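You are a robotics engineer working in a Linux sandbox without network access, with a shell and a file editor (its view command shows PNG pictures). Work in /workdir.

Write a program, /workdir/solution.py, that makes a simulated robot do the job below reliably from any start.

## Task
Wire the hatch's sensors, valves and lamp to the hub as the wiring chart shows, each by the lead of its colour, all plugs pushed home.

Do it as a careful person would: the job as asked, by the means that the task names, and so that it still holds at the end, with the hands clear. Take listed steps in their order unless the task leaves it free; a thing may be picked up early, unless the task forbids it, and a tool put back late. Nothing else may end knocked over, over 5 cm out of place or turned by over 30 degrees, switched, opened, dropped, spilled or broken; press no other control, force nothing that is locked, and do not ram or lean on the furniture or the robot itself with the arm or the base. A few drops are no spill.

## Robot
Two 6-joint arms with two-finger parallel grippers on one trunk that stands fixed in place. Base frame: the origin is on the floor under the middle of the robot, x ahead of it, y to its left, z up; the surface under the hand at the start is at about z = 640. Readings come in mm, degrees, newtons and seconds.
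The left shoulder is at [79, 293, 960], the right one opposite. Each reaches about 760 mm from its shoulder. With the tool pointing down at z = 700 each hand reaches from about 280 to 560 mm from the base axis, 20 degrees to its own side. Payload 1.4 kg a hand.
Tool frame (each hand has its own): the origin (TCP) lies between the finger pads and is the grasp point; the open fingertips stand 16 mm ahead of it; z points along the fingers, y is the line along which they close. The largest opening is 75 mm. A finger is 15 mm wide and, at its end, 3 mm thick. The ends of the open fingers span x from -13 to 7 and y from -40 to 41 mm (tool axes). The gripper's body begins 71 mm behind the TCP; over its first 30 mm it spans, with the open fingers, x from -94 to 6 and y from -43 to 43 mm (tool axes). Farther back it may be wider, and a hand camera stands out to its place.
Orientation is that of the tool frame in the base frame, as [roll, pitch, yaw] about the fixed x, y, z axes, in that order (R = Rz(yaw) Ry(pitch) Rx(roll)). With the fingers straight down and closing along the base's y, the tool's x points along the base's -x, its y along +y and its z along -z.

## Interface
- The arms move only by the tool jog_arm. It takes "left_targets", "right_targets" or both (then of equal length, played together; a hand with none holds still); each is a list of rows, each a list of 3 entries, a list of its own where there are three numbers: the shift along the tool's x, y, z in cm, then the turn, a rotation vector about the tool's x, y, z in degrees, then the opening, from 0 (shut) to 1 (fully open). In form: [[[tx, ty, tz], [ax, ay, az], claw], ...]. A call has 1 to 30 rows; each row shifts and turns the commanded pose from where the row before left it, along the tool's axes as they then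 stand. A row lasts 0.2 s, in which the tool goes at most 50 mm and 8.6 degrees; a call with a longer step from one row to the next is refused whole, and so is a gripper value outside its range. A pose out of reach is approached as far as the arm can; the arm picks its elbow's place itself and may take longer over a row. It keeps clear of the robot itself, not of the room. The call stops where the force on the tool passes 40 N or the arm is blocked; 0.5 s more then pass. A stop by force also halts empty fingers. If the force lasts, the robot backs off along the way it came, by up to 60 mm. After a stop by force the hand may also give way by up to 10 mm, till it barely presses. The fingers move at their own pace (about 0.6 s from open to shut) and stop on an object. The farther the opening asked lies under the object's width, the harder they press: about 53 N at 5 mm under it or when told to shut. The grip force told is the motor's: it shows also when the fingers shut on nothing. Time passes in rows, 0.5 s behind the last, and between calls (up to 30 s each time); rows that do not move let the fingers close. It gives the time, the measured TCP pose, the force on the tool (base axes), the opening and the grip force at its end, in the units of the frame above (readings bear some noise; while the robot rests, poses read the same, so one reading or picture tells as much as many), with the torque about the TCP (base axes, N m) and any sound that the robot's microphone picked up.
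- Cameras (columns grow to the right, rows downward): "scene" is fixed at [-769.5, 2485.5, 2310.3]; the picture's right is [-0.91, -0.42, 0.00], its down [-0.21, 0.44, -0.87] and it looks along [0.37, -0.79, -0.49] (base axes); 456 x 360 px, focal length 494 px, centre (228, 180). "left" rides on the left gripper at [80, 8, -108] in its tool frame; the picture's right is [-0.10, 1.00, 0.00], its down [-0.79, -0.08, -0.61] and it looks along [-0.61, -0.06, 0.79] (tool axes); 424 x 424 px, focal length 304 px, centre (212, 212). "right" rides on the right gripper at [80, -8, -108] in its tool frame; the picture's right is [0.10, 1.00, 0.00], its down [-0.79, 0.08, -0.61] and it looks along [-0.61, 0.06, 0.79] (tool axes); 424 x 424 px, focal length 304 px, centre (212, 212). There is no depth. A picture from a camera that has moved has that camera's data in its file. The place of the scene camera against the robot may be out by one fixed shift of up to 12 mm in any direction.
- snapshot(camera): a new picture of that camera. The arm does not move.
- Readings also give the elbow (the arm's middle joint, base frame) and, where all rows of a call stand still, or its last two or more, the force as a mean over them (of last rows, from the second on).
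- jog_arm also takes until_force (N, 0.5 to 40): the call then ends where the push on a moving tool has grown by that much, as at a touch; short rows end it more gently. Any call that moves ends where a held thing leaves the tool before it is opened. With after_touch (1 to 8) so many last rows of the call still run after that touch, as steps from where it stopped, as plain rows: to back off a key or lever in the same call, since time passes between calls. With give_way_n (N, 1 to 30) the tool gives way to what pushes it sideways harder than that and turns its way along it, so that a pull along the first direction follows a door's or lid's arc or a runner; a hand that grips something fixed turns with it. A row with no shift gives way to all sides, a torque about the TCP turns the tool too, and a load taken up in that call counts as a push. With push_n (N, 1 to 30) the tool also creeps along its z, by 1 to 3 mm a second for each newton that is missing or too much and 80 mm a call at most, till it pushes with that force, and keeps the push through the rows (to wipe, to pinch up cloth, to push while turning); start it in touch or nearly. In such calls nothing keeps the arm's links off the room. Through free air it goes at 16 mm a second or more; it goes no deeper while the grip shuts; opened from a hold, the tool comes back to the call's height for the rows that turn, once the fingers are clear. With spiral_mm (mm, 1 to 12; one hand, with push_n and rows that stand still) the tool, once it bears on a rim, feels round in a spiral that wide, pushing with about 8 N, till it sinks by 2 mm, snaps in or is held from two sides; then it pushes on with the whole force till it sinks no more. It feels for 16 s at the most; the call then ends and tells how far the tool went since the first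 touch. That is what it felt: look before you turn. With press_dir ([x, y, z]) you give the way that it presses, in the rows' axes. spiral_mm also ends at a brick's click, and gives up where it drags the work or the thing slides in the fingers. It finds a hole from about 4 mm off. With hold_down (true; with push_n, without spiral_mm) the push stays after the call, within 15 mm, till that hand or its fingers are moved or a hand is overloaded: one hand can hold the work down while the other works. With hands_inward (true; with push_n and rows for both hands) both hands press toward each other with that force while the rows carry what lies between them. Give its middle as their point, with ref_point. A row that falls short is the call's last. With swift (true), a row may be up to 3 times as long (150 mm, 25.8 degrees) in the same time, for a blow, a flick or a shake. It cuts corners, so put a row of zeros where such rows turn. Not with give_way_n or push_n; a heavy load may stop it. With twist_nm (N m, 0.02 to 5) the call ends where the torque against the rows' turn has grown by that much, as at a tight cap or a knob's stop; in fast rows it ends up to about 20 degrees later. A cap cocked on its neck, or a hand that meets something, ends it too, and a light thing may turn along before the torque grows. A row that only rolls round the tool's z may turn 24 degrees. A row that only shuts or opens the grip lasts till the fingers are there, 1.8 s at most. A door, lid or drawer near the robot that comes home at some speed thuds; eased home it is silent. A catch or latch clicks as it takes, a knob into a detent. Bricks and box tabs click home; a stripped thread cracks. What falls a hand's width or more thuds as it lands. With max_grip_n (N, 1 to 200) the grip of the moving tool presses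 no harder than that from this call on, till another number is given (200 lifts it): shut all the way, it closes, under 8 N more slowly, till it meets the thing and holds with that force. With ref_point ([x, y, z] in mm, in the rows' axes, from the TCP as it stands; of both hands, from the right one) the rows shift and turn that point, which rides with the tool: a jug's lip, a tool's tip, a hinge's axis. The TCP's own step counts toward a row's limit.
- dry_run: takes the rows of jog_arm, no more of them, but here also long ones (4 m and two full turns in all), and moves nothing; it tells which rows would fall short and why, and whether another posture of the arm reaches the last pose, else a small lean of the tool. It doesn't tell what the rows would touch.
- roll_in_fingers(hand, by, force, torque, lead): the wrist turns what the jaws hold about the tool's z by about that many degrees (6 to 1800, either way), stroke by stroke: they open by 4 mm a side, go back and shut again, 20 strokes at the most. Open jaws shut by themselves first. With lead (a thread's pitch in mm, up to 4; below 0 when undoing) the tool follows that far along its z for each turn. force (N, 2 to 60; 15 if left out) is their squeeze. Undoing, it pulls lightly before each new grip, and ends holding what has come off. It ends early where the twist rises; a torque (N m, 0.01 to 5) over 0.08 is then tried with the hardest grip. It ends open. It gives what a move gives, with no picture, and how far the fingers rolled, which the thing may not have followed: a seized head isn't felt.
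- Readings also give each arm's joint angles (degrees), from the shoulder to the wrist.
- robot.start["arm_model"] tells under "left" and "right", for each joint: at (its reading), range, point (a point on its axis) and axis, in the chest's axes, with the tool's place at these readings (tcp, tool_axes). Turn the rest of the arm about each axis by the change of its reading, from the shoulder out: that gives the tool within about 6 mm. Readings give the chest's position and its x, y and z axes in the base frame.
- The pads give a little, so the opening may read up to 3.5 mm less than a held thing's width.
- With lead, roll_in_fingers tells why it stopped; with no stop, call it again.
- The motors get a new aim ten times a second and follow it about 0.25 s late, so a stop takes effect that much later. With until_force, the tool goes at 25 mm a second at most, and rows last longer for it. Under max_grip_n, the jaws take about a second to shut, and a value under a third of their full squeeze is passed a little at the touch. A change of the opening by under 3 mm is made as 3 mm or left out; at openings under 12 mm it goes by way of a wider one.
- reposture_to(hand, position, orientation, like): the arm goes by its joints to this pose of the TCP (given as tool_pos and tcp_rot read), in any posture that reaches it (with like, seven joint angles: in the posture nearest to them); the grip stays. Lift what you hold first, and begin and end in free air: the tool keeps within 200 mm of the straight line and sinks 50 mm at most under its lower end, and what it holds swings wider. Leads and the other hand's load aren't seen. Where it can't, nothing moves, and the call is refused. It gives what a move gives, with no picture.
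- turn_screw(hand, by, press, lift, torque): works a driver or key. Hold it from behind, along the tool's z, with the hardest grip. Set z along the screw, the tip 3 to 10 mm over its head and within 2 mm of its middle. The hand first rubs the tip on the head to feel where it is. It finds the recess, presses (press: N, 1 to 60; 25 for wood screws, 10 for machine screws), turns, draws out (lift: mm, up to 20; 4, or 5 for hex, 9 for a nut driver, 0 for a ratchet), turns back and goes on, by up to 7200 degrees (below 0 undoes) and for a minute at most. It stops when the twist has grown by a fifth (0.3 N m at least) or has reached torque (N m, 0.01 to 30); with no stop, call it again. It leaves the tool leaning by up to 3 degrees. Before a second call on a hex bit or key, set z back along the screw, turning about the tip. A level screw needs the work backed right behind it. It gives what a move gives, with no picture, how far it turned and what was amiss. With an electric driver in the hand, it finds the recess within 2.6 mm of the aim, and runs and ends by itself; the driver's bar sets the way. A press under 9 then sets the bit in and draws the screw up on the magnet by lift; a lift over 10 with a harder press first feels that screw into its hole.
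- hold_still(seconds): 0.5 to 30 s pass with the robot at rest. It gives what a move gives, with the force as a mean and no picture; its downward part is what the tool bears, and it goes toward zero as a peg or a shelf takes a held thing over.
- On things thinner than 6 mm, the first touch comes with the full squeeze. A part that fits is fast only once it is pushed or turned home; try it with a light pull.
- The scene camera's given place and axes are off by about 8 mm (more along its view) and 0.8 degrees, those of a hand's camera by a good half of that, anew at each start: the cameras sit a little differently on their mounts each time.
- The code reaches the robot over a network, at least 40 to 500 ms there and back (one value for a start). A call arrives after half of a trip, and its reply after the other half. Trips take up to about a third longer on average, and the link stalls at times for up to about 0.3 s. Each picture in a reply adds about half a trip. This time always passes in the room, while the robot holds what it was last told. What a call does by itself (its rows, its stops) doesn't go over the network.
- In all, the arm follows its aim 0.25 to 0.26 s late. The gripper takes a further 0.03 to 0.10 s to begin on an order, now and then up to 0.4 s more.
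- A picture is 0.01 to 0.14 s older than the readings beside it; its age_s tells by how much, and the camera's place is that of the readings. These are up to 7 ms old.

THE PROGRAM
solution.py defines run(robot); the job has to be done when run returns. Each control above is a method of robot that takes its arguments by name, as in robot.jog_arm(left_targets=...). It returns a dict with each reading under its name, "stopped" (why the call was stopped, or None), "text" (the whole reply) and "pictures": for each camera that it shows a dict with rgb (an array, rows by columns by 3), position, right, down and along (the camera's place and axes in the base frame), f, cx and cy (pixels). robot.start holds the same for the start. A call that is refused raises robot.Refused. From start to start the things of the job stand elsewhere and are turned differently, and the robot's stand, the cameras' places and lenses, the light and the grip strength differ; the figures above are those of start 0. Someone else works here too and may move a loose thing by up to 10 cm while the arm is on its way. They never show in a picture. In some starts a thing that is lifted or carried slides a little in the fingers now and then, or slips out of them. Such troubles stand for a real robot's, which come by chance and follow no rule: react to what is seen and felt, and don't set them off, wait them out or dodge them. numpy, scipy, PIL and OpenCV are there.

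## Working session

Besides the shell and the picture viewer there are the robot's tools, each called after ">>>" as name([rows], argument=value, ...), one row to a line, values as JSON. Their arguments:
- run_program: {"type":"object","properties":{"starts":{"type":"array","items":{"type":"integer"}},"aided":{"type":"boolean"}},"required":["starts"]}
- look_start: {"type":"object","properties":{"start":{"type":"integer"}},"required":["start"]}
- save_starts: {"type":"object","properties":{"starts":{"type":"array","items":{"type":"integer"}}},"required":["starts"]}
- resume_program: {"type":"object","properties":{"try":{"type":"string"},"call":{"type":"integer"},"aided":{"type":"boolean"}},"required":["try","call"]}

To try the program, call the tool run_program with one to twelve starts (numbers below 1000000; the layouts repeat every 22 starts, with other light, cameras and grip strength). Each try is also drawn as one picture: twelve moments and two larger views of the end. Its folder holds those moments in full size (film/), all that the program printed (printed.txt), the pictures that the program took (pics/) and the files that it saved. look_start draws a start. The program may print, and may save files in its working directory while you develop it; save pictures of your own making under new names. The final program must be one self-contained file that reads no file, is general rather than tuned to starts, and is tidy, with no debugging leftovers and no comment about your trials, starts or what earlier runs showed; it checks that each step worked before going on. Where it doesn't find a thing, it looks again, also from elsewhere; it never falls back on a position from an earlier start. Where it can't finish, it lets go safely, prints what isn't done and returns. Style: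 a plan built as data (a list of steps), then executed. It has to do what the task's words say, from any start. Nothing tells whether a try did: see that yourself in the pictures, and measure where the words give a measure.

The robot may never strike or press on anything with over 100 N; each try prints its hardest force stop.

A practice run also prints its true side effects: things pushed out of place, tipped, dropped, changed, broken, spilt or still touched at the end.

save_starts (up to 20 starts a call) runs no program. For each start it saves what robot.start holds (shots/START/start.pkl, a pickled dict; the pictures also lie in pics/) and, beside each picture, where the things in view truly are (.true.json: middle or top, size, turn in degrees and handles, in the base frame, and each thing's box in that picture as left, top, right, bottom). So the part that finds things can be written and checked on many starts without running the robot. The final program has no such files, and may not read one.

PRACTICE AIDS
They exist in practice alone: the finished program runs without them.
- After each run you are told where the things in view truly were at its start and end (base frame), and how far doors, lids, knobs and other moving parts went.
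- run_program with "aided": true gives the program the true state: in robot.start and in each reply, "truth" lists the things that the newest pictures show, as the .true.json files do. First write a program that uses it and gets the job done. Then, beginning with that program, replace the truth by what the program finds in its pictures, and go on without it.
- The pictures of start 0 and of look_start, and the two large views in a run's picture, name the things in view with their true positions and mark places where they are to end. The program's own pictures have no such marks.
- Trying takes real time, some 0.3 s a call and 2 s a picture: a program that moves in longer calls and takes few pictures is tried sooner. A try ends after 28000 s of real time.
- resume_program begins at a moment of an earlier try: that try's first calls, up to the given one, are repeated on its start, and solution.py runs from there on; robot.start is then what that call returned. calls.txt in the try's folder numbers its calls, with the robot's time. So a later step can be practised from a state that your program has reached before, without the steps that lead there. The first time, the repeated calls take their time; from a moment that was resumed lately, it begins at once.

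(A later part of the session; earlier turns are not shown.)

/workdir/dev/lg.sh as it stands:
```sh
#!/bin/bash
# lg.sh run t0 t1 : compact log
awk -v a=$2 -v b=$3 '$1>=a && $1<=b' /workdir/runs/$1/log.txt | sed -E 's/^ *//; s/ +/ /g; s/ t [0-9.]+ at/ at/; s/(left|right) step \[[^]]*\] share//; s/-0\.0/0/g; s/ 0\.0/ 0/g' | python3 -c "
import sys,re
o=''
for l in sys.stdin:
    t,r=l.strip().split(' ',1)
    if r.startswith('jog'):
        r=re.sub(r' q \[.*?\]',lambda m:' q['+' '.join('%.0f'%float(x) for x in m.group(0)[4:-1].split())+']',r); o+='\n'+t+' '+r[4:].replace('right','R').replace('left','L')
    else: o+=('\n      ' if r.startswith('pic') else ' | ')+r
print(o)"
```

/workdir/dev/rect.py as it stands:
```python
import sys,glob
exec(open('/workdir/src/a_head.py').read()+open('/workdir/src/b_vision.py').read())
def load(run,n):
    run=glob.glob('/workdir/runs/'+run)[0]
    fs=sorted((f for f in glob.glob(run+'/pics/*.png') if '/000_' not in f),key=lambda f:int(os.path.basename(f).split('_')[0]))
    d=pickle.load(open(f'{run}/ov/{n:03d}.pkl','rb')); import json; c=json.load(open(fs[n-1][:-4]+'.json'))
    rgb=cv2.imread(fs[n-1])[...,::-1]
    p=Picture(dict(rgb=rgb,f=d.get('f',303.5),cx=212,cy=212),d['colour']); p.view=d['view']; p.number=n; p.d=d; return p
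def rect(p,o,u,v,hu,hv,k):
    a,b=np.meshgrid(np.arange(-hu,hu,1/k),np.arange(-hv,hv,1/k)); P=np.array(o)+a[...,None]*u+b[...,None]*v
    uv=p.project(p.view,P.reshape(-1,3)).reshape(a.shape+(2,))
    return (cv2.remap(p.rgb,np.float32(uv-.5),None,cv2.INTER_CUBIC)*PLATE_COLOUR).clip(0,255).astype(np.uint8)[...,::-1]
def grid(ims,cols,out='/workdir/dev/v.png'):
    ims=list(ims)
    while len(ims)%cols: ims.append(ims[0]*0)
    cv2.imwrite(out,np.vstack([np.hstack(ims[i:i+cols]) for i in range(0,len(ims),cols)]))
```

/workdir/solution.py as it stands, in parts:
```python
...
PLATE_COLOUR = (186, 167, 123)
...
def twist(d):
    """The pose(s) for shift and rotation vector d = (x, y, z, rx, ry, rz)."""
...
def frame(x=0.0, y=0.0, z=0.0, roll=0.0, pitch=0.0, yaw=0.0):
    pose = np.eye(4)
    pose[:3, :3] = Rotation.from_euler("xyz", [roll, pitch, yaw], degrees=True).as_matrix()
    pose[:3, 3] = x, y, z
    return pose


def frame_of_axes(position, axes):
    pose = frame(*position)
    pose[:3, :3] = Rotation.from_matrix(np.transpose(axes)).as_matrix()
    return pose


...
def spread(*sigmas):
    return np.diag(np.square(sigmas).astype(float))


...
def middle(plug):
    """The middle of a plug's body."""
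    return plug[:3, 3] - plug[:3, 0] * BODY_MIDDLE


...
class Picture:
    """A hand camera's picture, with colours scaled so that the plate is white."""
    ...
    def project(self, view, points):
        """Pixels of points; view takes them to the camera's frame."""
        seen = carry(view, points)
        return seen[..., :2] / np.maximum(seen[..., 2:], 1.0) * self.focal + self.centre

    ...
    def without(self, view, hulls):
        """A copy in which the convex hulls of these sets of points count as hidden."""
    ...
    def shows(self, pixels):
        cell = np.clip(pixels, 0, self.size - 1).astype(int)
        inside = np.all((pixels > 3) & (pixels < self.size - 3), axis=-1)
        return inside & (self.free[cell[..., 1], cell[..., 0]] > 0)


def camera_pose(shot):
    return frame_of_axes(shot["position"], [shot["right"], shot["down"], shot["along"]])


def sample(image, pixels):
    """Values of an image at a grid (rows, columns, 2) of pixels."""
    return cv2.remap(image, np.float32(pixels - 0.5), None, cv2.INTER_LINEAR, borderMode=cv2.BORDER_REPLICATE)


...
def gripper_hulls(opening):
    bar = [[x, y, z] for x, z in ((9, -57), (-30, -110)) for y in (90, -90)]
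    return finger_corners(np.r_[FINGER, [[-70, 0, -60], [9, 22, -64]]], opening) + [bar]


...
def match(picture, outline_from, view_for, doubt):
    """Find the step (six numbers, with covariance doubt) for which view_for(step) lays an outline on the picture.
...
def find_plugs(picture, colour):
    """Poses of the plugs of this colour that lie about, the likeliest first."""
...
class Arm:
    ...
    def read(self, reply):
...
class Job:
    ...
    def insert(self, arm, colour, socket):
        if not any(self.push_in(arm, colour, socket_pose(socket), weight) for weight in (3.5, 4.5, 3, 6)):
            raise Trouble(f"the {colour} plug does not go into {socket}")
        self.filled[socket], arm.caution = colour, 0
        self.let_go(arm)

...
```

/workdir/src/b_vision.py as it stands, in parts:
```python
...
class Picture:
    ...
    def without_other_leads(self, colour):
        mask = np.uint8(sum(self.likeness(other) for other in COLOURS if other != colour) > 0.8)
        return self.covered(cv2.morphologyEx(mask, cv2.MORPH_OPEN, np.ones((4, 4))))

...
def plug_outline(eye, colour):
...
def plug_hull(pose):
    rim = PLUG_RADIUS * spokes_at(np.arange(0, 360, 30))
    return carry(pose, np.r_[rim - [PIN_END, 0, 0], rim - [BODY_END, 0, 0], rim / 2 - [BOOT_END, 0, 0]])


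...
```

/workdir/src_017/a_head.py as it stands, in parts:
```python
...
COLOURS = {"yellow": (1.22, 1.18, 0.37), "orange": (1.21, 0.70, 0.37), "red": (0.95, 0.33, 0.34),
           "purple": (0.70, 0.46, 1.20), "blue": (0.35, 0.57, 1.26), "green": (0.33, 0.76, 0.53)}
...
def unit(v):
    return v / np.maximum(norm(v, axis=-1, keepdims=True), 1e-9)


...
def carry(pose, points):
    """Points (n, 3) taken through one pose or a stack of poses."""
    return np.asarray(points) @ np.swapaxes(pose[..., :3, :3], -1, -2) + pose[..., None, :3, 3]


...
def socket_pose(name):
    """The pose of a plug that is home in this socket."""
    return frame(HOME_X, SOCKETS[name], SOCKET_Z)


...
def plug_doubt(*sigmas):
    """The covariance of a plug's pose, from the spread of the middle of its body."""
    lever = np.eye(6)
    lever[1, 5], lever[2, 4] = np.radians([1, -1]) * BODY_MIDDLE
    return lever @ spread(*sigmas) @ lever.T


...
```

```bash
cd /workdir && ls runs/017_start21 && ls runs/017_start21/pics | tail -5 && ls runs/017_start21/pics | grep -c png && tail -150 runs/017_start21/calls.txt | cut -c1-110 | awk '{printf "%s | ", $0} NR%2==0{print ""}' | head -80
```

```text
calls.txt
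film
film.png
pics
printed.txt
solution.py
559_left.png
562_left.json
562_left.png
565_left.json
565_left.png
168
365 565.3 s dry_run | 366 567.5 s jog_arm | 
367 567.7 s snapshot | 368 570.0 s dry_run | 
369 574.2 s jog_arm | 370 574.4 s snapshot | 
371 576.6 s jog_arm | 372 576.8 s snapshot | 
373 578.5 s jog_arm | 374 578.8 s snapshot | 
375 580.3 s jog_arm | 376 584.5 s jog_arm | 
377 586.1 s jog_arm | 378 587.4 s jog_arm | 
379 589.5 s jog_arm | 380 589.8 s snapshot | 
381 594.6 s jog_arm | 382 595.0 s dry_run | 
383 599.7 s jog_arm | 384 599.9 s snapshot | 
385 600.9 s dry_run | 386 602.8 s jog_arm | 
387 603.0 s snapshot | 388 603.9 s dry_run | 
389 606.1 s jog_arm | 390 606.3 s snapshot | 
391 607.4 s dry_run | 392 609.4 s jog_arm | 
393 609.6 s snapshot | 394 610.4 s dry_run | 
395 612.6 s jog_arm | 396 612.8 s snapshot | 
397 613.8 s dry_run | 398 616.0 s jog_arm | 
399 616.2 s snapshot | 400 618.4 s jog_arm | 
401 618.6 s snapshot | 402 620.4 s jog_arm | 
403 620.6 s snapshot | 404 622.2 s jog_arm | 
405 624.0 s jog_arm | 406 626.1 s jog_arm | 
407 630.4 s jog_arm | 408 630.7 s dry_run | 
409 634.0 s jog_arm | 410 634.3 s snapshot | 
411 637.7 s jog_arm | 412 638.0 s dry_run | 
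413 642.8 s jog_arm | 414 643.0 s snapshot | 
415 644.0 s dry_run | 416 646.0 s jog_arm | 
417 646.2 s snapshot | 418 651.0 s jog_arm | 
419 651.3 s dry_run | 420 655.5 s jog_arm | 
421 655.7 s snapshot | 422 660.2 s jog_arm | 
423 660.5 s dry_run | 424 665.1 s jog_arm | 
425 665.3 s snapshot | 426 667.5 s jog_arm | 
427 667.7 s snapshot | 428 669.5 s jog_arm | 
429 669.7 s snapshot | 430 671.4 s jog_arm | 
431 672.7 s jog_arm | 432 674.6 s jog_arm | 
433 678.8 s jog_arm | 434 679.1 s dry_run | 
435 682.5 s jog_arm | 436 682.7 s snapshot | 
437 686.2 s jog_arm | 438 686.5 s dry_run | 
439 691.3 s jog_arm | 440 691.5 s snapshot | 
441 692.5 s dry_run | 442 694.8 s jog_arm | 
443 695.1 s snapshot | 444 695.8 s dry_run | 
445 699.4 s jog_arm | 446 699.6 s snapshot | 
447 700.2 s dry_run | 448 702.9 s jog_arm | 
449 703.1 s snapshot | 450 703.7 s dry_run | 
451 705.9 s jog_arm | 452 706.1 s snapshot | 
453 709.9 s jog_arm | 454 710.2 s dry_run | 
455 713.7 s jog_arm | 456 713.9 s snapshot | 
457 717.4 s jog_arm | 458 717.7 s dry_run | 
459 722.4 s jog_arm | 460 722.6 s snapshot | 
461 723.6 s dry_run | 462 725.5 s jog_arm | 
463 725.7 s snapshot | 464 726.5 s dry_run | 
465 728.5 s jog_arm | 466 728.7 s snapshot | 
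467 729.8 s dry_run | 468 731.7 s jog_arm | 
469 731.9 s snapshot | 470 734.0 s jog_arm | 
471 734.2 s snapshot | 472 736.0 s jog_arm | 
473 736.2 s snapshot | 474 737.9 s jog_arm | 
475 739.2 s jog_arm | 476 741.3 s jog_arm | 
477 745.5 s jog_arm | 478 745.8 s dry_run | 
479 749.1 s jog_arm | 480 749.4 s snapshot | 
481 752.8 s jog_arm | 482 753.0 s dry_run | 
483 757.8 s jog_arm | 484 758.0 s snapshot | 
485 763.1 s jog_arm | 486 763.4 s dry_run | 
487 767.4 s jog_arm | 488 767.6 s snapshot | 
489 768.3 s dry_run | 490 770.3 s jog_arm | 
491 770.5 s snapshot | 492 774.9 s jog_arm | 
493 775.1 s dry_run | 494 779.7 s jog_arm | 
495 779.9 s snapshot | 496 780.6 s dry_run | 
497 783.0 s jog_arm | 498 783.2 s snapshot | 
499 784.1 s dry_run | 500 786.2 s jog_arm | 
501 786.5 s snapshot | 502 787.2 s dry_run | 
503 789.3 s jog_arm | 504 789.5 s snapshot | 
505 790.4 s dry_run | 506 792.5 s jog_arm | 
507 792.8 s snapshot | 508 793.5 s dry_run | 
509 795.5 s jog_arm | 510 795.7 s snapshot | 
511 796.5 s dry_run | 512 798.7 s jog_arm | 
513 798.9 s snapshot | 514 803.5 s jog_arm | 
```

```bash
cd /workdir && cat > dev/raw.py <<'EOF'
import cv2,glob,numpy as np,sys
run,cols,scale=sys.argv[1],int(sys.argv[2]),float(sys.argv[3])
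fs=[f for f in sorted(glob.glob('/workdir/runs/%s/pics/*.png'%run),key=lambda f:int(f.split('/')[-1].split('_')[0])) if not f.split('/')[-1].startswith('000')]
ims=[]
for n in map(int,sys.argv[4:]):
    a=cv2.resize(np.ascontiguousarray(cv2.imread(fs[n-1])[::-1,::-1]),None,fx=scale,fy=scale,interpolation=cv2.INTER_AREA if scale<1 else cv2.INTER_CUBIC)
    cv2.putText(a,'%d %s'%(n,fs[n-1].split('/')[-1][:-4]),(3,12),0,0.45,(0,255,255),1); ims.append(a)
while len(ims)%cols: ims.append(ims[0]*0)
cv2.imwrite('/workdir/dev/v.png',np.vstack([np.hstack(ims[i:i+cols]) for i in range(0,len(ims),cols)]))
EOF
python3 dev/raw.py 017_start21 6 0.62 $(seq 101 130); grep snapshot runs/017_start21/calls.txt | awk '{if(NR>=101&&NR<=130) printf "%d:%s ",NR,$1}'
```

```text
101:301 102:303 103:308 104:311 105:313 106:315 107:319 108:321 109:323 110:326 111:332 112:336 113:338 114:340 115:344 116:346 117:348 118:351 119:357 120:360 121:364 122:367 123:370 124:372 125:374 126:380 127:384 128:387 129:390 130:393 
```

View /workdir/dev/v.png

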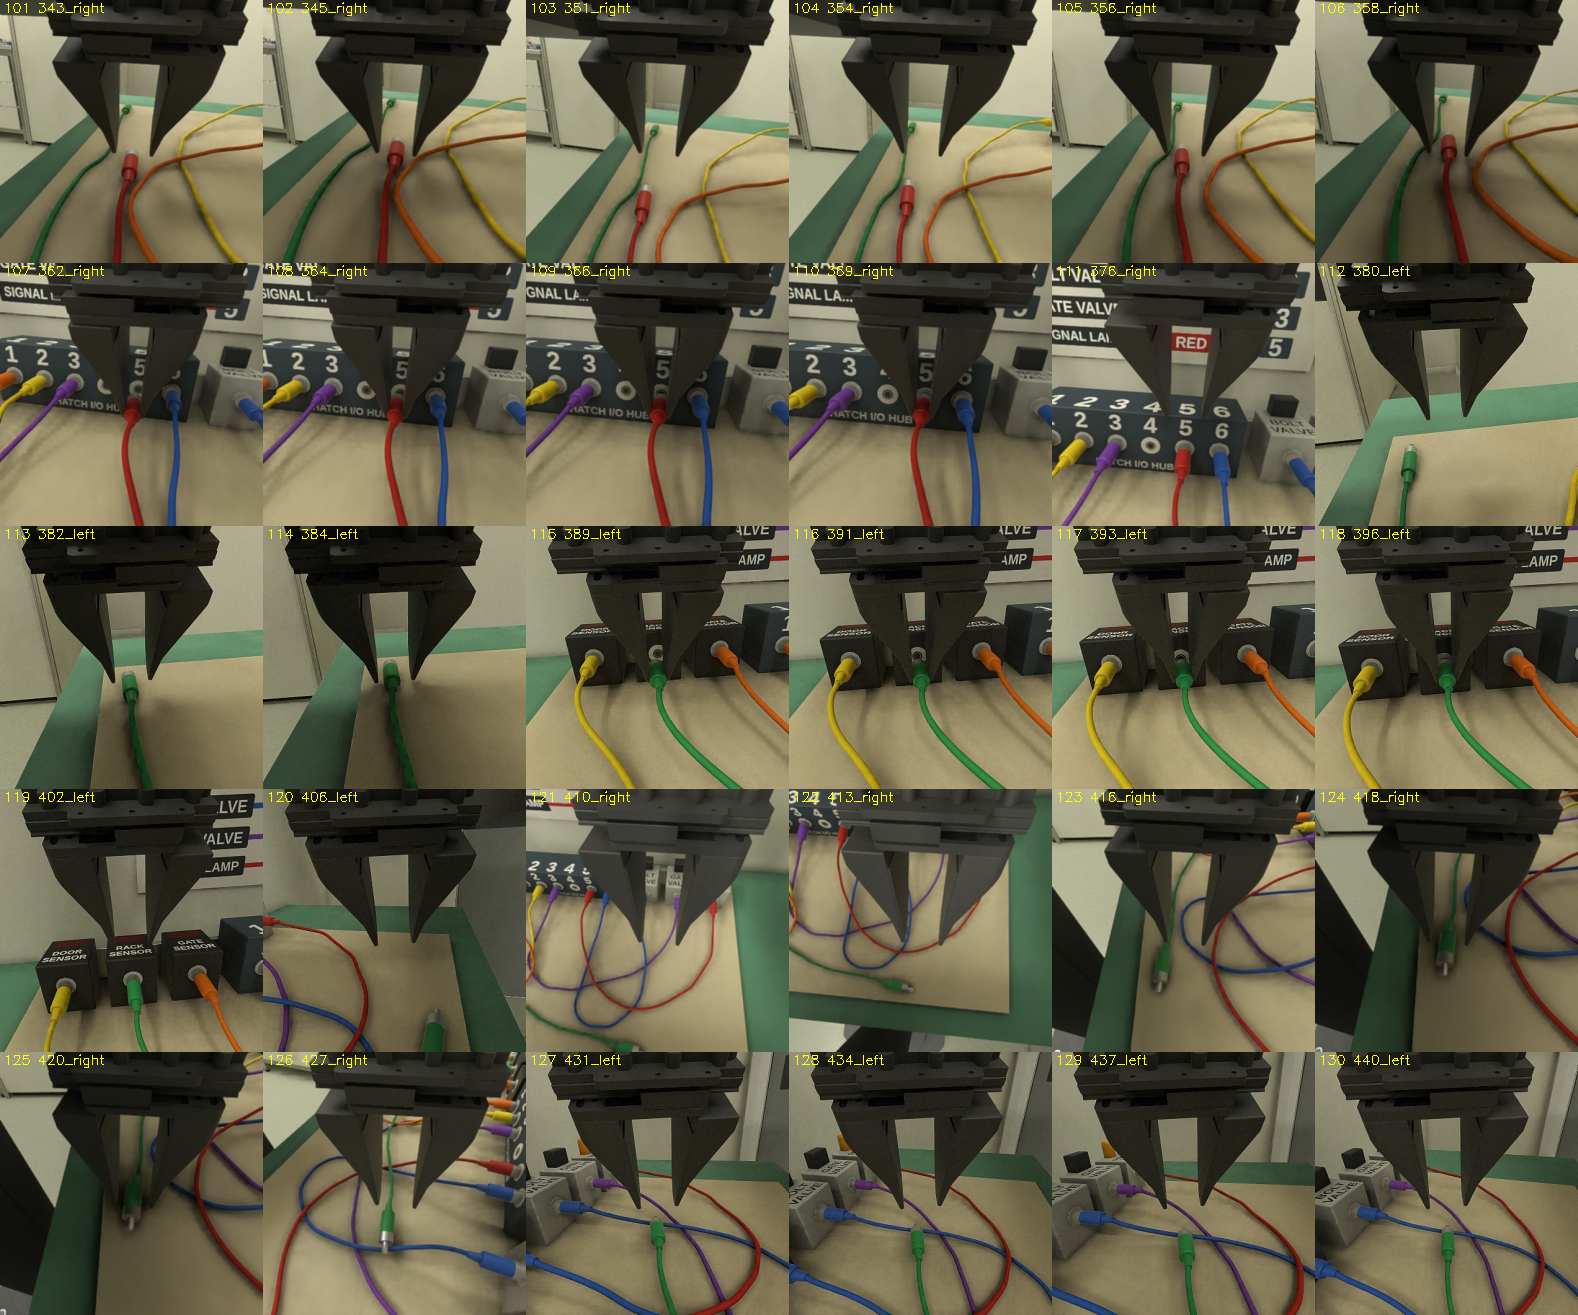

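```bash
cd /workdir && python3 dev/raw.py 017_start21 5 0.75 132 133 134 135 136 139 140 141 142 143 150 151 152 153 154
```

```text
(no output)
```

View /workdir/dev/v.png

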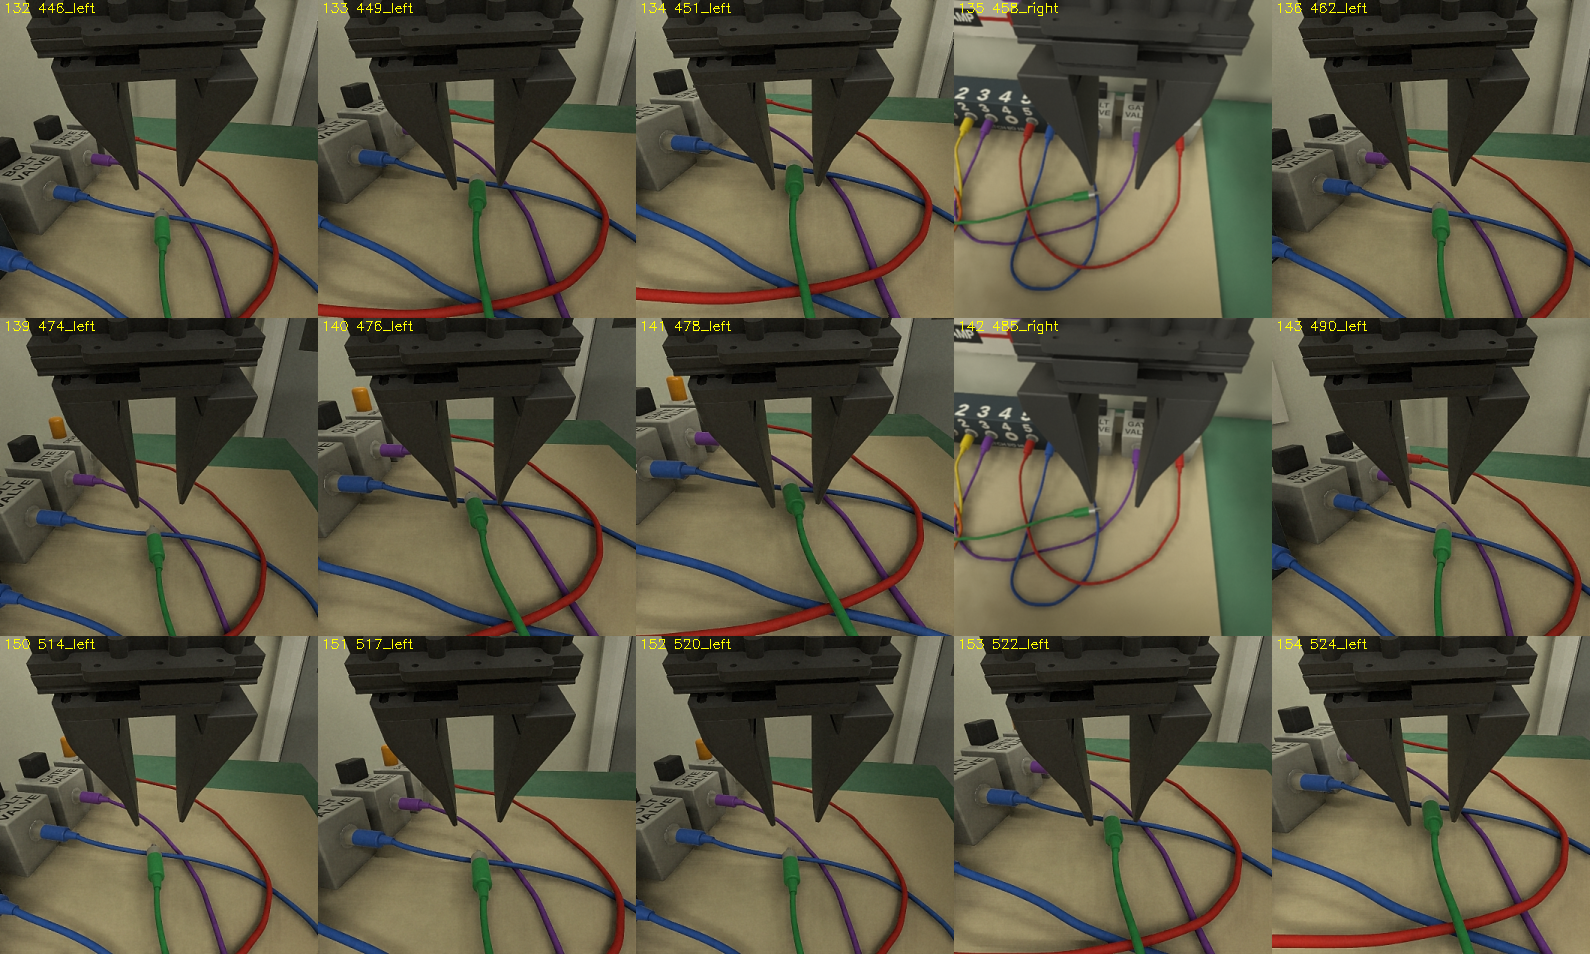

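```bash
cd /workdir && cat > dev/t21.py <<'EOF'
import sys,glob,json,pickle; sys.path.insert(0,'/workdir')
from solution import *
from PIL import Image
np.set_printoptions(precision=1,suppress=True,linewidth=200)
run='017_start21'
fs=[f for f in sorted(glob.glob('/workdir/runs/%s/pics/*.png'%run),key=lambda f:int(f.split('/')[-1].split('_')[0])) if not f.split('/')[-1].startswith('000')]
def eul(T): return np.r_[middle(T), Rotation.from_matrix(T[:3, :3]).as_euler("xyz", degrees=True)]
print(open(fs[130].replace('.png','.json')).read()[:600])
EOF
python3 dev/t21.py; cat dev/t1.py
```

```text
{"position": [341.6, 56.8, 772.5], "right": [0.9869, 0.1566, 0.0394], "down": [0.0188, -0.3535, 0.9353], "along": [0.1603, -0.9222, -0.3518], "f": 303.5, "cx": 212.0, "cy": 212.0, "age_s": 0.041}
exec(open('/workdir/dev/rect.py').read())
for r in ('015_start48','015_start57','015_start45','014_start61'):
  t=time.time(); k=0; o=[]
  for f in sorted(glob.glob(f'/workdir/runs/{r}/ov/*.pkl'))[10:150:2]:
    n=int(f[-7:-4]); p0=load(r,n); k+=1
    for c in COLOURS:
        T=[plug_hull(socket_pose(s)) for s,v in p0.d['filled'].items() if v==c]
        if len(T)<2 and p0.d['held'] is None:
            for P in find_plugs(p0.without(p0.view,T),c):
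                if middle(P)[2]>8: o.append('%d %s %s'%(n,c,middle(P).round().astype(int)))
  print(r,k,'%.1f'%((time.time()-t)/k),*o,sep=' | ')
```

```bash
cd /workdir && cat dev/rect.py | head -20; cat > dev/t21.py <<'EOF'
import sys,glob,json,pickle; sys.path.insert(0,'/workdir')
from solution import *
from PIL import Image
np.set_printoptions(precision=1,suppress=True,linewidth=200)
run='017_start21'
fs=[f for f in sorted(glob.glob('/workdir/runs/%s/pics/*.png'%run),key=lambda f:int(f.split('/')[-1].split('_')[0])) if not f.split('/')[-1].startswith('000')]
def eul(T): return np.r_[middle(T), Rotation.from_matrix(T[:3, :3]).as_euler("xyz", degrees=True)[1:]]
out={}
for n in [126,127,128,129,130,131,132,133,134,135,136,139,140,141,142,143,150,151,152,153,154]:
    shot=json.load(open(fs[n-1].replace('.png','.json'))); shot['rgb']=np.array(Image.open(fs[n-1]).convert('RGB'))
    view=inv(camera_pose(shot))@frame(369,90,648)
    p=Picture(shot,PLATE_COLOUR)
    px=p.project(view,[[x,y,0] for x in range(-160,90,10) for y in range(-320,321,10)]); ok=p.shows(px)&(px[:,1]<160)
    white=np.median(sample(p.rgb,px[None,ok])[0],axis=0); p=Picture(shot,PLATE_COLOUR*white)
    sg=1 if 'left' in fs[n-1] else -1
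    mount=frame_of_axes([80,8*sg,-108],[[-.1*sg,1,0],[-.79,-.08*sg,-.61],[-.61,-.06*sg,.79]])
    c=p.without(inv(mount),gripper_hulls(26))
    for d in (spread(12,12,12,3,3,3),spread(4,4,4,1,1,1)):
        f=match(c,plate_outline,lambda s:twist(s)@view,d); view=twist(f.step)@view
    p.view=view; out[n]=(shot,PLATE_COLOUR*white,view)
    print(n,'%.2f %d'%(f.share,f.count),inv(view)[:3,3],[eul(P) for P in find_plugs(p,'green')])
pickle.dump(out,open('/workdir/dev/t21.pkl','wb'))
EOF
python3 dev/t21.py
```

```text
import sys,glob
exec(open('/workdir/src/a_head.py').read()+open('/workdir/src/b_vision.py').read())
def load(run,n):
    run=glob.glob('/workdir/runs/'+run)[0]
    fs=sorted((f for f in glob.glob(run+'/pics/*.png') if '/000_' not in f),key=lambda f:int(os.path.basename(f).split('_')[0]))
    d=pickle.load(open(f'{run}/ov/{n:03d}.pkl','rb')); import json; c=json.load(open(fs[n-1][:-4]+'.json'))
    rgb=cv2.imread(fs[n-1])[...,::-1]
    p=Picture(dict(rgb=rgb,f=d.get('f',303.5),cx=212,cy=212),d['colour']); p.view=d['view']; p.number=n; p.d=d; return p
def rect(p,o,u,v,hu,hv,k):
    a,b=np.meshgrid(np.arange(-hu,hu,1/k),np.arange(-hv,hv,1/k)); P=np.array(o)+a[...,None]*u+b[...,None]*v
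    uv=p.project(p.view,P.reshape(-1,3)).reshape(a.shape+(2,))
    return (cv2.remap(p.rgb,np.float32(uv-.5),None,cv2.INTER_CUBIC)*PLATE_COLOUR).clip(0,255).astype(np.uint8)[...,::-1]
def grid(ims,cols,out='/workdir/dev/v.png'):
    ims=list(ims)
    while len(ims)%cols: ims.append(ims[0]*0)
    cv2.imwrite(out,np.vstack([np.hstack(ims[i:i+cols]) for i in range(0,len(ims),cols)]))
126 0.73 117 [  25.3 -218.2  183. ] [array([  -8.4, -141.9,    6.2,    0. ,  -74. ])]
127 0.39 93 [-42.3 -27.2 132.2] [array([  -8.4, -155.5,   24.5,    8.2,  -73.3])]
128 0.39 83 [-32.6  -0.2 147.9] [array([  -0.5, -142.2,    6.2,   -0. ,  -73.1])]
129 0.39 97 [-42.  -29.7 129.3] [array([ -11.2, -143.7,   24.4,    5.8,  -73.8])]
130 0.42 86 [-33.3  -5.2 152.8] [array([   1.6, -144.9,    6.2,   -0. ,  -74.4])]
131 0.63 102 [-32.  -26.3 129.5] [array([  -8.7, -140.6,   24. ,    6.2,  -72.8])]
132 0.34 85 [-34.5  -2.7 150.3] [array([  -0.8, -141.3,    6.2,   -0. ,  -73.3])]
133 0.38 63 [-52.7 -24.4 109.7] [array([ -23.1, -149. ,    6.2,    0. ,  -74.7])]
134 0.36 69 [-49.2 -36.1 109.3] [array([  -9.7, -158.5,   17.2,    2.6,  -73.9])]
135 0.84 166 [-110.4 -207.   320.9] [array([  -1.5, -146. ,    6.2,    0. ,  -73.8])]
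136 0.68 77 [-42.3 -16.1 127.9] [array([  -7.4, -141. ,   23.9,    5.9,  -73.6])]
139 0.69 94 [-33.7 -19.4 163. ] [array([  -7.3, -142.1,   24.2,    7.4,  -73.2])]
140 0.33 73 [-19.2  -3.7  98. ] [array([  -6. , -133.9,    6.2,    0. ,  -73. ])]
141 0.66 71 [-26.8 -17.2 113.6] [array([  -9.7, -138.3,   25.3,    7.4,  -74.3])]
142 0.83 161 [-111.3 -207.5  321.5] [array([  -0.8, -146.5,    6.2,    0. ,  -72.8])]
143 0.53 80 [-58.6  -9.3 134. ] [array([ -12.9, -133.7,   25.8,    4.3,  -73.4])]
150 0.39 82 [-31.5  -5.1 144.8] [array([   1.4, -145.1,    6.2,   -0. ,  -72.1])]
151 0.34 97 [-45.9 -31.1 130.9] [array([ -12.4, -145.2,   24.6,    5.2,  -72.8])]
152 0.38 82 [-39.6  -4.4 146.8] [array([  -1.5, -144.7,    6.2,   -0. ,  -71. ])]
153 0.46 61 [-30.6 -11.8 104.9] [array([ -18.1, -142.9,    6.2,    0. ,  -75.7])]
154 0.46 69 [-40.3 -25.7 105.2] [array([  -5.6, -152. ,   17.2,    1.8,  -71.1])]
```

```bash
cd /workdir && for r in runs/01[2456]*; do dev/ev.sh $(basename $r) | grep -A2 -E "RELAY" | sed -E 's/ E\([^)]*\)(( [0-9-]+\/-?[0-9]+){1,3}\* S-?[0-9.]+)( S-?[0-9.]+)*$/ ok/' | awk -v r=$(basename $r) 'BEGIN{s=""} /RELAY/{if(s!="")print s; s=r" "$0; done=0; next} !done{ s=s" => "$0; if($0~/ ok$/) done=1} END{if(s!="")print s}' ; done | sed -E 's/_start/_/; s/ [0-9]+ RELAY//; s/=> [0-9]+ [a-z]+ (P[1-6]|[a-z]+ [a-z]+)/=>/g' | cut -c1-230
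```

```text
012_16 green P4 right (-145,-236,6|-90) t0 False (8,-169,6|-75) <TROUBLE the right arm stopped: out of reach> dry => left (-148,-195,6|-98) t20 <TROUBLE the left arm stopped: out of reach> dry => left (-147,-195,6|-98) t20 E(-11.8
012_17 red signal lamp left (-109,-305,6|-90) t0 True (-53,-303,6|-50) <TROUBLE the left arm stopped: out of reach> <TROUBLE the left arm stopped: out of reach>+ <TROUBLE the left arm stopped: out of reach> dry => right (-108,204,
012_35 green P4 right (-145,-235,6|-90) t0 False (8,-169,6|-75) dry => left (-3,-129,6|-66) t0 <SLID [-3.8 1.9 8.4]> <TROUBLE the green plug has shifted in the fingers> => left (26,-25,6|-8) t0 ok
016_44 blue P6 left (-75,275,6|87) t0 False (-10,149,6|75) <plate moved [-4.3 -129.9 -1.0]> <seek plate True> => right (-5,151,6|53) t0 <TROUBLE the plate is not where it was> <plate moved [0.7 -0.4 0.2]> <seek plate True> <plate 
```

```bash
cd /workdir && cat > dev/t2.py <<'EOF'
exec(open('/workdir/dev/rect.py').read())
d=pickle.load(open('/workdir/runs/016_start44/ov/100.pkl','rb'))
for t in d['truth'][:30]: print(str(t)[:260])
EOF
python3 dev/t2.py | tail -6; dev/lg.sh 016_start44 1017 1110 | cut -c1-200
```

```text
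{'name': 'blue plug', 'centre': [400.0, 92.0, 662.0], 'size': [13.0, 13.0, 50.0], 'yaw': -1.0, 'tilt': 92, 'foot_top_z': [655.0, 669.0]}
{'name': 'blue plug', 'centre': [510.0, -191.0, 682.0], 'size': [13.0, 13.0, 50.0], 'yaw': -96.0, 'tilt': 91, 'foot_top_z': [675.0, 689.0]}
{'name': 'purple lead', 'centre': [399.0, -113.0, 660.0], 'corners': [[488.0, -19.0, 682.0], [359.0, -21.0, 654.0], [398.0, -210.0, 658.0], [487.0, -256.0, 682.0]], 'top_z': 682.0}
{'name': 'purple plug', 'centre': [511.0, -19.0, 682.0], 'size': [13.0, 13.0, 50.0], 'yaw': -89.0, 'tilt': 91, 'foot_top_z': [673.0, 690.0]}
{'name': 'purple plug', 'centre': [510.0, -256.0, 682.0], 'size': [13.0, 13.0, 50.0], 'yaw': -98.0, 'tilt': 90, 'foot_top_z': [675.0, 689.0]}
{'name': 'red lead', 'centre': [309.0, -71.0, 651.0], 'corners': [[315.0, 153.0, 654.0], [315.0, 153.0, 654.0], [314.0, -295.0, 654.0], [314.0, -295.0, 654.0]], 'top_z': 654.0}
 | CHOSE blue hub port 6 right [-10.1 144.3 16.3 -0.1 3.5 55.5] turn 0
1019 326 R 7 at [-30.1 113.2 78.5 -0.8 -26.4 55.9] q[48 54 86 14 86 -6] lag [-0.4 4.4 -7.9 2.5 -5.7 2.3] F [0 -0.4 1.6] w 26.10 0.20
      pic 104  0.82 n 56
1022 328 R 4 at [-29.0 113.0 49.1 0.4 -21.6 55.4] q[48 62 78 20 86 -6] lag [1.6 8.4 -15.9 15.6 -4.5 2.5] F [-2.9 -2.9 1.9] w 26.10 0.10
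      pic 105  0.86 n 36 | plug [-12.6 139.3 18.2 0.6 9.3 56.5] 0.93 hand [-0.7 -0.4 15.1 0.1 -0.7 -0.8]
1025 330 R 4 at [-32.5 111.5 33.1 0.6 -20.2 55.5] q[48 64 76 20 86 -6] lag [1.0 7.1 -12.7 7.0 -3.5 2.2] F [-1.7 -1.6 1.9] w 26.10 0.10
      pic 106  0.79 n 19 | plug [-13.4 139.1 17.5 0.6 9.2 56.5] 0.85 hand [-1.4 0 0.1 0.2 0.6 -0.8]
1028 332 R 2 at [-30.7 110.8 32.7 0.6 -20.2 55.4] q[48 64 76 20 86 -6] lag [2.1 5.8 -10.9 7.5 -3.0 3.2] F [-2.6 -2.9 2.4] w 00 39.30 | TROUBLE the fingers did not close on the blue plug alone
1030 333 R 2 at [-30.5 111.1 33.4 0.6 -20.3 55.4] q[48 64 76 20 86 -6] lag [2.1 6.7 -11.1 7.7 -2.9 3.2] F [-0.3 -0.2 0.1] w 26.10 0.10
1032 334 R 7 at [-31.0 109.5 84.3 0.4 -20.7 55.5] q[48 57 78 25 86 -6] lag [0.2 1.1 -14.0 16.9 -1.2 1.0] F [2.5 2.3 -2.1] w 26.10 0.10
1034 335 R 17 at [-120.6 -389.7 248.7 -1.3 -1.4 0.9] q[-23 11 111 57 90 -23] lag [4.9 0.4 -0.6 7.7 -2.2 4.9] F [-1.7 0.5 -1.3] w 26.10 00
1050 337 L 12 at [-51.4 201.4 205.2 0.4 9.8 -0.3] q[20 39 84 68 88 14] lag [-0.9 8.2 -0.8 -7.0 -4.6 1.7] F [-2.8 0.9 -0.1] w 74.70 00
      pic 107  0.98 n 109
1054 339 L 10 at [-124.9 452.8 252.3 -0.8 -0.6 6.0] q[-23 11 110 60 90 -22] lag [-0.5 0.7 7.9 -17.7 -1.5 -7.5] F [2.2 0.8 -0.1] w 74.70 00 | CHOSE blue hub port 6 right [-4.5 145.6 6.2 0 0 53.6] turn 
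1060 341 R 20 at [-26.0 112.2 65.2 -0.4 -29.5 53.6] q[48 55 90 6 87 -4] lag [1.9 4.4 -9.6 0.8 -3.9 2.0] F [-3.1 -2.9 1.4] w 26.10 0.20
      pic 108  0.88 n 60 | CHOSE blue hub port 6 right [-2.3 156.6 6.2 0 0 54.0] turn 5
1064 344 R 7 at [-22.9 124.4 66.1 -0.6 -29.4 59.0] q[48 57 85 9 84 -8] lag [0.2 3.3 -4.1 -4.4 -7.0 0.2] F [-2.7 -3.4 1.6] w 26.10 00
      pic 109  0.79 n 53 | CHOSE blue hub port 6 right [-9.7 144.0 16.5 -0.1 2.8 55.6] turn -5
1069 347 R 8 at [-30.6 113.8 79.2 -0.6 -27.1 51.8] q[48 54 87 12 88 -2] lag [0.4 5.2 -6.6 0.3 1.9 8.5] F [0.3 -0.2 1.3] w 26.10 0.10
      pic 110  0.90 n 67 | CHOSE blue hub port 6 right [-3.6 155.4 6.2 0 0 55.0] turn -5
1073 350 R 7 at [-24.8 124.7 66.3 -0.2 -29.7 50.9] q[49 56 86 8 88 -1] lag [1.1 2.7 -3.2 -3.0 2.6 8.4] F [-0.9 -1.4 1.3] w 26.10 0.20
      pic 111  0.85 n 60 | CHOSE blue hub port 6 right [-13.1 140.3 18.4 0.4 8.2 55.2] turn 0
1078 353 R 7 at [-31.6 111.6 84.4 -0.3 -21.8 55.2] q[48 56 80 23 87 -5] lag [-0.9 4.3 -4.9 1.8 -6.9 0.7] F [-2.8 -2.5 1.0] w 26.10 00
      pic 112  0.81 n 57
1081 355 R 4 at [-31.1 111.8 46.7 0.4 -20.7 55.1] q[48 62 77 21 86 -6] lag [-0.2 4.9 -8.1 1.0 -7.6 -0.9] F [-2.9 -2.8 1.6] w 26.10 0.10
      pic 113  0.89 n 36 | plug [-11.9 140.2 17.4 0.5 9.0 56.3] 0.97 hand [-3.3 -0.1 13.6 0.1 0.4 -0.9]
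1084 357 R 4 at [-29.9 112.8 31.9 0.5 -20.9 55.5] q[48 64 76 19 86 -6] lag [0.2 2.5 -5.3 -0.6 -6.2 0.6] F [-1.3 -0.9 0.8] w 26.10 0.10
      pic 114  0.87 n 23 | plug [-12.4 140.0 16.4 0.6 9.0 56.7] 0.77 hand [0.6 -0.3 0 0 0.1 -1.0]
1089 359 R 2 at [-29.3 112.6 31.4 0.4 -21.0 55.4] q[48 64 77 19 86 -6] lag [1.0 2.4 -5.8 1.0 -5.8 1.3] F [0.1 1.1 0.8] w 00 40.80 | TROUBLE the fingers did not close on the blue plug alone
1093 360 R 2 at [-29.4 112.7 31.6 0.4 -21.1 55.4] q[48 64 77 19 86 -6] lag [0.8 3.3 -7.3 2.7 -5.8 1.0] F [0.1 0.4 0.5] w 26.10 00
1095 361 R 6 at [-29.6 111.3 82.4 0.2 -21.4 55.6] q[48 57 78 24 86 -6] lag [0.4 0.3 -12.6 16.1 -0.7 2.1] F [2.7 2.9 -1.9] w 26.10 0.10
1098 362 R 17 at [-120.4 -389.8 248.8 -1.4 -1.3 0.9] q[-23 11 111 57 90 -23] lag [5.7 0.8 -0.3 7.5 -3.1 4.7] F [-3.6 1.1 -1.4] w 26.10 00
1101 364 L 12 at [-51.4 200.7 204.5 0.3 9.8 -0.3] q[20 38 84 68 88 14] lag [-1.8 7.6 -1.3 -5.3 -4.2 1.2] F [-2.1 0.8 0.5] w 74.70 00
      pic 115  0.98 n 108
1105 366 L 10 at [-126.1 453.6 252.8 -0.9 -0.6 6.3] q[-23 10 111 60 90 -22] lag [2.3 2.5 6.7 -18.7 -0.6 -6.7] F [0.0 -0.2 -1.5] w 74.70 0.10 | CHOSE blue hub port 6 right [-5.6 146.2 6.2 0 0 52.7] tur
1110 368 R 20 at [-28.5 114.5 65.1 -0.8 -29.7 47.8] q[49 55 90 6 90 2] lag [-0.6 4.0 -9.8 2.6 -7.6 0.3] F [-1.2 -1.2 1.7] w 26.10 0.10
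```

```bash
cd /workdir && sed -n '/^def plug_outline/,/^def plug_hull/p' src/b_vision.py && cat > dev/t3.py <<'EOF'
exec(open('/workdir/dev/rect.py').read())
data=[]
for r in sorted(glob.glob('/workdir/runs/01[456]*')):
    r=os.path.basename(r)
    for f in sorted(glob.glob(f'/workdir/runs/{r}/ov/*.pkl'))[12:130]:
        d=pickle.load(open(f,'rb'))
        if d['held'] is not None or inv(d['view'])[2,3]>230: continue
        n=int(f[-7:-4]); p0=load(r,n)
        for c in COLOURS:
            T=[plug_hull(socket_pose(s)) for s,v in d['filled'].items() if v==c]
            if len(T)<2:
                for P in find_plugs(p0.without(p0.view,T),c):
                    m=carry(d['mount']@p0.view,[middle(P)])[0]
                    if abs(m[1])<25 and norm(m)<110: data.append((r,n,c,P))
pickle.dump(data,open('/workdir/dev/t3.pkl','wb')); print(len(data))
EOF
time python3 dev/t3.py
```

```text
def plug_outline(eye, colour):
    outline = Outline()
    facing = np.degrees(np.arctan2(eye[2], eye[1]))
    back = np.array([-1.0, 0, 0])
    for start, end, radii, count in ((COLLAR_END + 1, BODY_END - 1, (PLUG_RADIUS, PLUG_RADIUS), 8),
                                     (BODY_END + 5, BOOT_END, (np.mean(BOOT_RADII) + 0.2, BOOT_RADII[1]), 3)):
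        grazing = np.degrees(np.arccos(min(radii[0] / norm(eye[1:]), 1)))
        for spoke in spokes_at([facing - grazing, facing + grazing]):
            outline.line(start * back + radii[0] * spoke, end * back + radii[1] * spoke, spoke, count, colour)
    outline.arc(COLLAR_END * back, PLUG_RADIUS, spokes_at(facing + np.linspace(-50, 50, 10)), -back, colour)
    shoulders = facing + 180 * (eye[0] < -BODY_END) + np.array([-72, -61, -50, -40, 40, 50, 61, 72])
    outline.arc(BODY_END * back, PLUG_RADIUS - 0.4, spokes_at(shoulders), back, colour)
    return outline


def plug_hull(pose):
951
real	8m43.550s
user	8m10.996s
sys	0m18.648s
```

```bash
cd /workdir && cat > dev/t4.py <<'EOF'
exec(open('/workdir/dev/rect.py').read())
data=pickle.load(open('/workdir/dev/t3.pkl','rb'))
def free(p,c,P):
    eye=inv(p.view)[:3,3]; q=p.without_other_leads(c)
    ray=inv(P)[:3,:3]@unit(middle(P)-eye)
    doubt=plug_doubt(1,1,1,0.01,5,2); doubt[:3,:3]+=np.outer(ray,ray)*15**2
    f=match(q,lambda e:plug_outline(e,c),lambda s:p.view@P@twist(s),doubt)
    return P@twist(f.step),f.share
rows=[]
for k,(r,n,c,P) in enumerate(data):
    d=pickle.load(open(f'/workdir/runs/{r}/ov/{n:03d}.pkl','rb'))
    ts=[t for t in d['truth'] if t['name']==c+' plug' and not 680<t['centre'][2]<684]
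    if len(ts)!=1: continue
    h=ts[0]['centre'][2]-648
    if h<8 and k%3: continue
    p=load(r,n); eye=inv(p.view)[:3,3]
    F,s=free(p,c,P)
    rows.append((r,n,c,d['side'],norm(middle(P)-eye),h,middle(P)[2],middle(F)[2],eul(F)[4],ts[0]['tilt']-90,s))
pickle.dump(rows,open('/workdir/dev/t4.pkl','wb'))
A=np.array([x[4:] for x in rows]); ly=(A[:,1]<8)&(A[:,1]>4)
for lo,hi in ((100,138),(138,150),(150,185),(185,260)):
    m=ly&(A[:,0]>lo)&(A[:,0]<hi); print(lo,hi,m.sum(),np.percentile(A[m,3]-6.2,[2,16,50,84,98]),np.percentile(A[m,4],[2,16,50,84,98]))
for c in COLOURS:
    m=ly&np.array([x[2]==c for x in rows])&(A[:,0]>150); print(c,m.sum(),np.percentile(A[m,3]-6.2,[2,16,50,84,98]))
for x in rows:
    if x[5]>=9: print(x[0][2:].replace('start',''),*x[1:3],np.array(x[4:]))
EOF
time python3 dev/t4.py | awk 'NR<=10 || NR%3==0' | head -70
```

```text
100 138 19 [-3.9 -2.5 -0.9  0.6  2.5] [-5.7 -2.8 -1.5  0.3  3.2]
138 150 70 [-2.8 -1.3  0.0  1.2  3.2] [-2.1 -1.2 -0.2  2.4  4.1]
150 185 102 [-2.6 -1.5  0.1  1.6  3.9] [-2.7 -1.3  0.0  2.6  4.6]
185 260 9 [-3.4 -2.3 -0.3  2.1  3.6] [-0.5 -0.4  0.5  3.3  5.3]
yellow 17 [-2.8 -2.0 -1.5 -0.9  0.0]
orange 19 [-0.5 -0.3 -0.1  0.5  0.8]
red 33 [-2.1 -0.7  0.1  0.5  1.2]
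purple 18 [-3.3 -1.3  1.6  3.3  3.9]
blue 16 [-2.7 -1.9  1.5  3.7  4.2]
green 8 [-2.0 -1.5  0.4  1.2  1.5]
4_38 126 green [178.4  10.0   6.2   9.2  11.7 -14.0   1.0]
4_57 99 red [167.2  10.0   6.2  10.5   0.5   0.0   1.0]
4_57 102 red [137.5  10.0   6.2  11.0  -0.5   0.0   0.9]
5_48 65 purple [176.5   9.0   6.2  11.1   8.8 -11.0   0.9]
5_57 97 blue [133.3  23.0  25.5  25.4   4.6   1.0   0.9]
5_57 102 blue [149.3  23.0  26.3  23.9   1.4   1.0   0.9]
5_57 107 blue [147.1  23.0  27.2  26.7   1.4   1.0   0.9]
5_57 109 blue [110.9  23.0  27.0  26.8   7.2   1.0   1.0]
5_57 115 blue [149.0  23.0  26.8  24.8   2.6   1.0   1.0]
6_44 103 blue [148.3  14.0  18.0  18.6   4.6   2.0   0.9]
6_44 106 blue [162.8  14.0   6.2  16.1   0.3   2.0   1.0]
6_44 110 blue [186.4  14.0   6.2  18.3   4.2   2.0   0.9]
6_44 113 blue [142.2  14.0  23.3  19.0   5.9   2.0   0.9]
6_44 117 blue [185.3  14.0   6.2  17.4   2.4   2.0   0.9]
6_48 77 purple [175.4   9.0   6.2  10.9   8.2 -10.0   1.0]
6_48 80 purple [138.4   9.0   6.2   8.9   6.0  -9.0   1.0]
6_57 94 blue [164.4  24.0  26.2  26.3   2.1   5.0   1.0]
real	0m16.587s
user	0m16.251s
sys	0m0.528s
```

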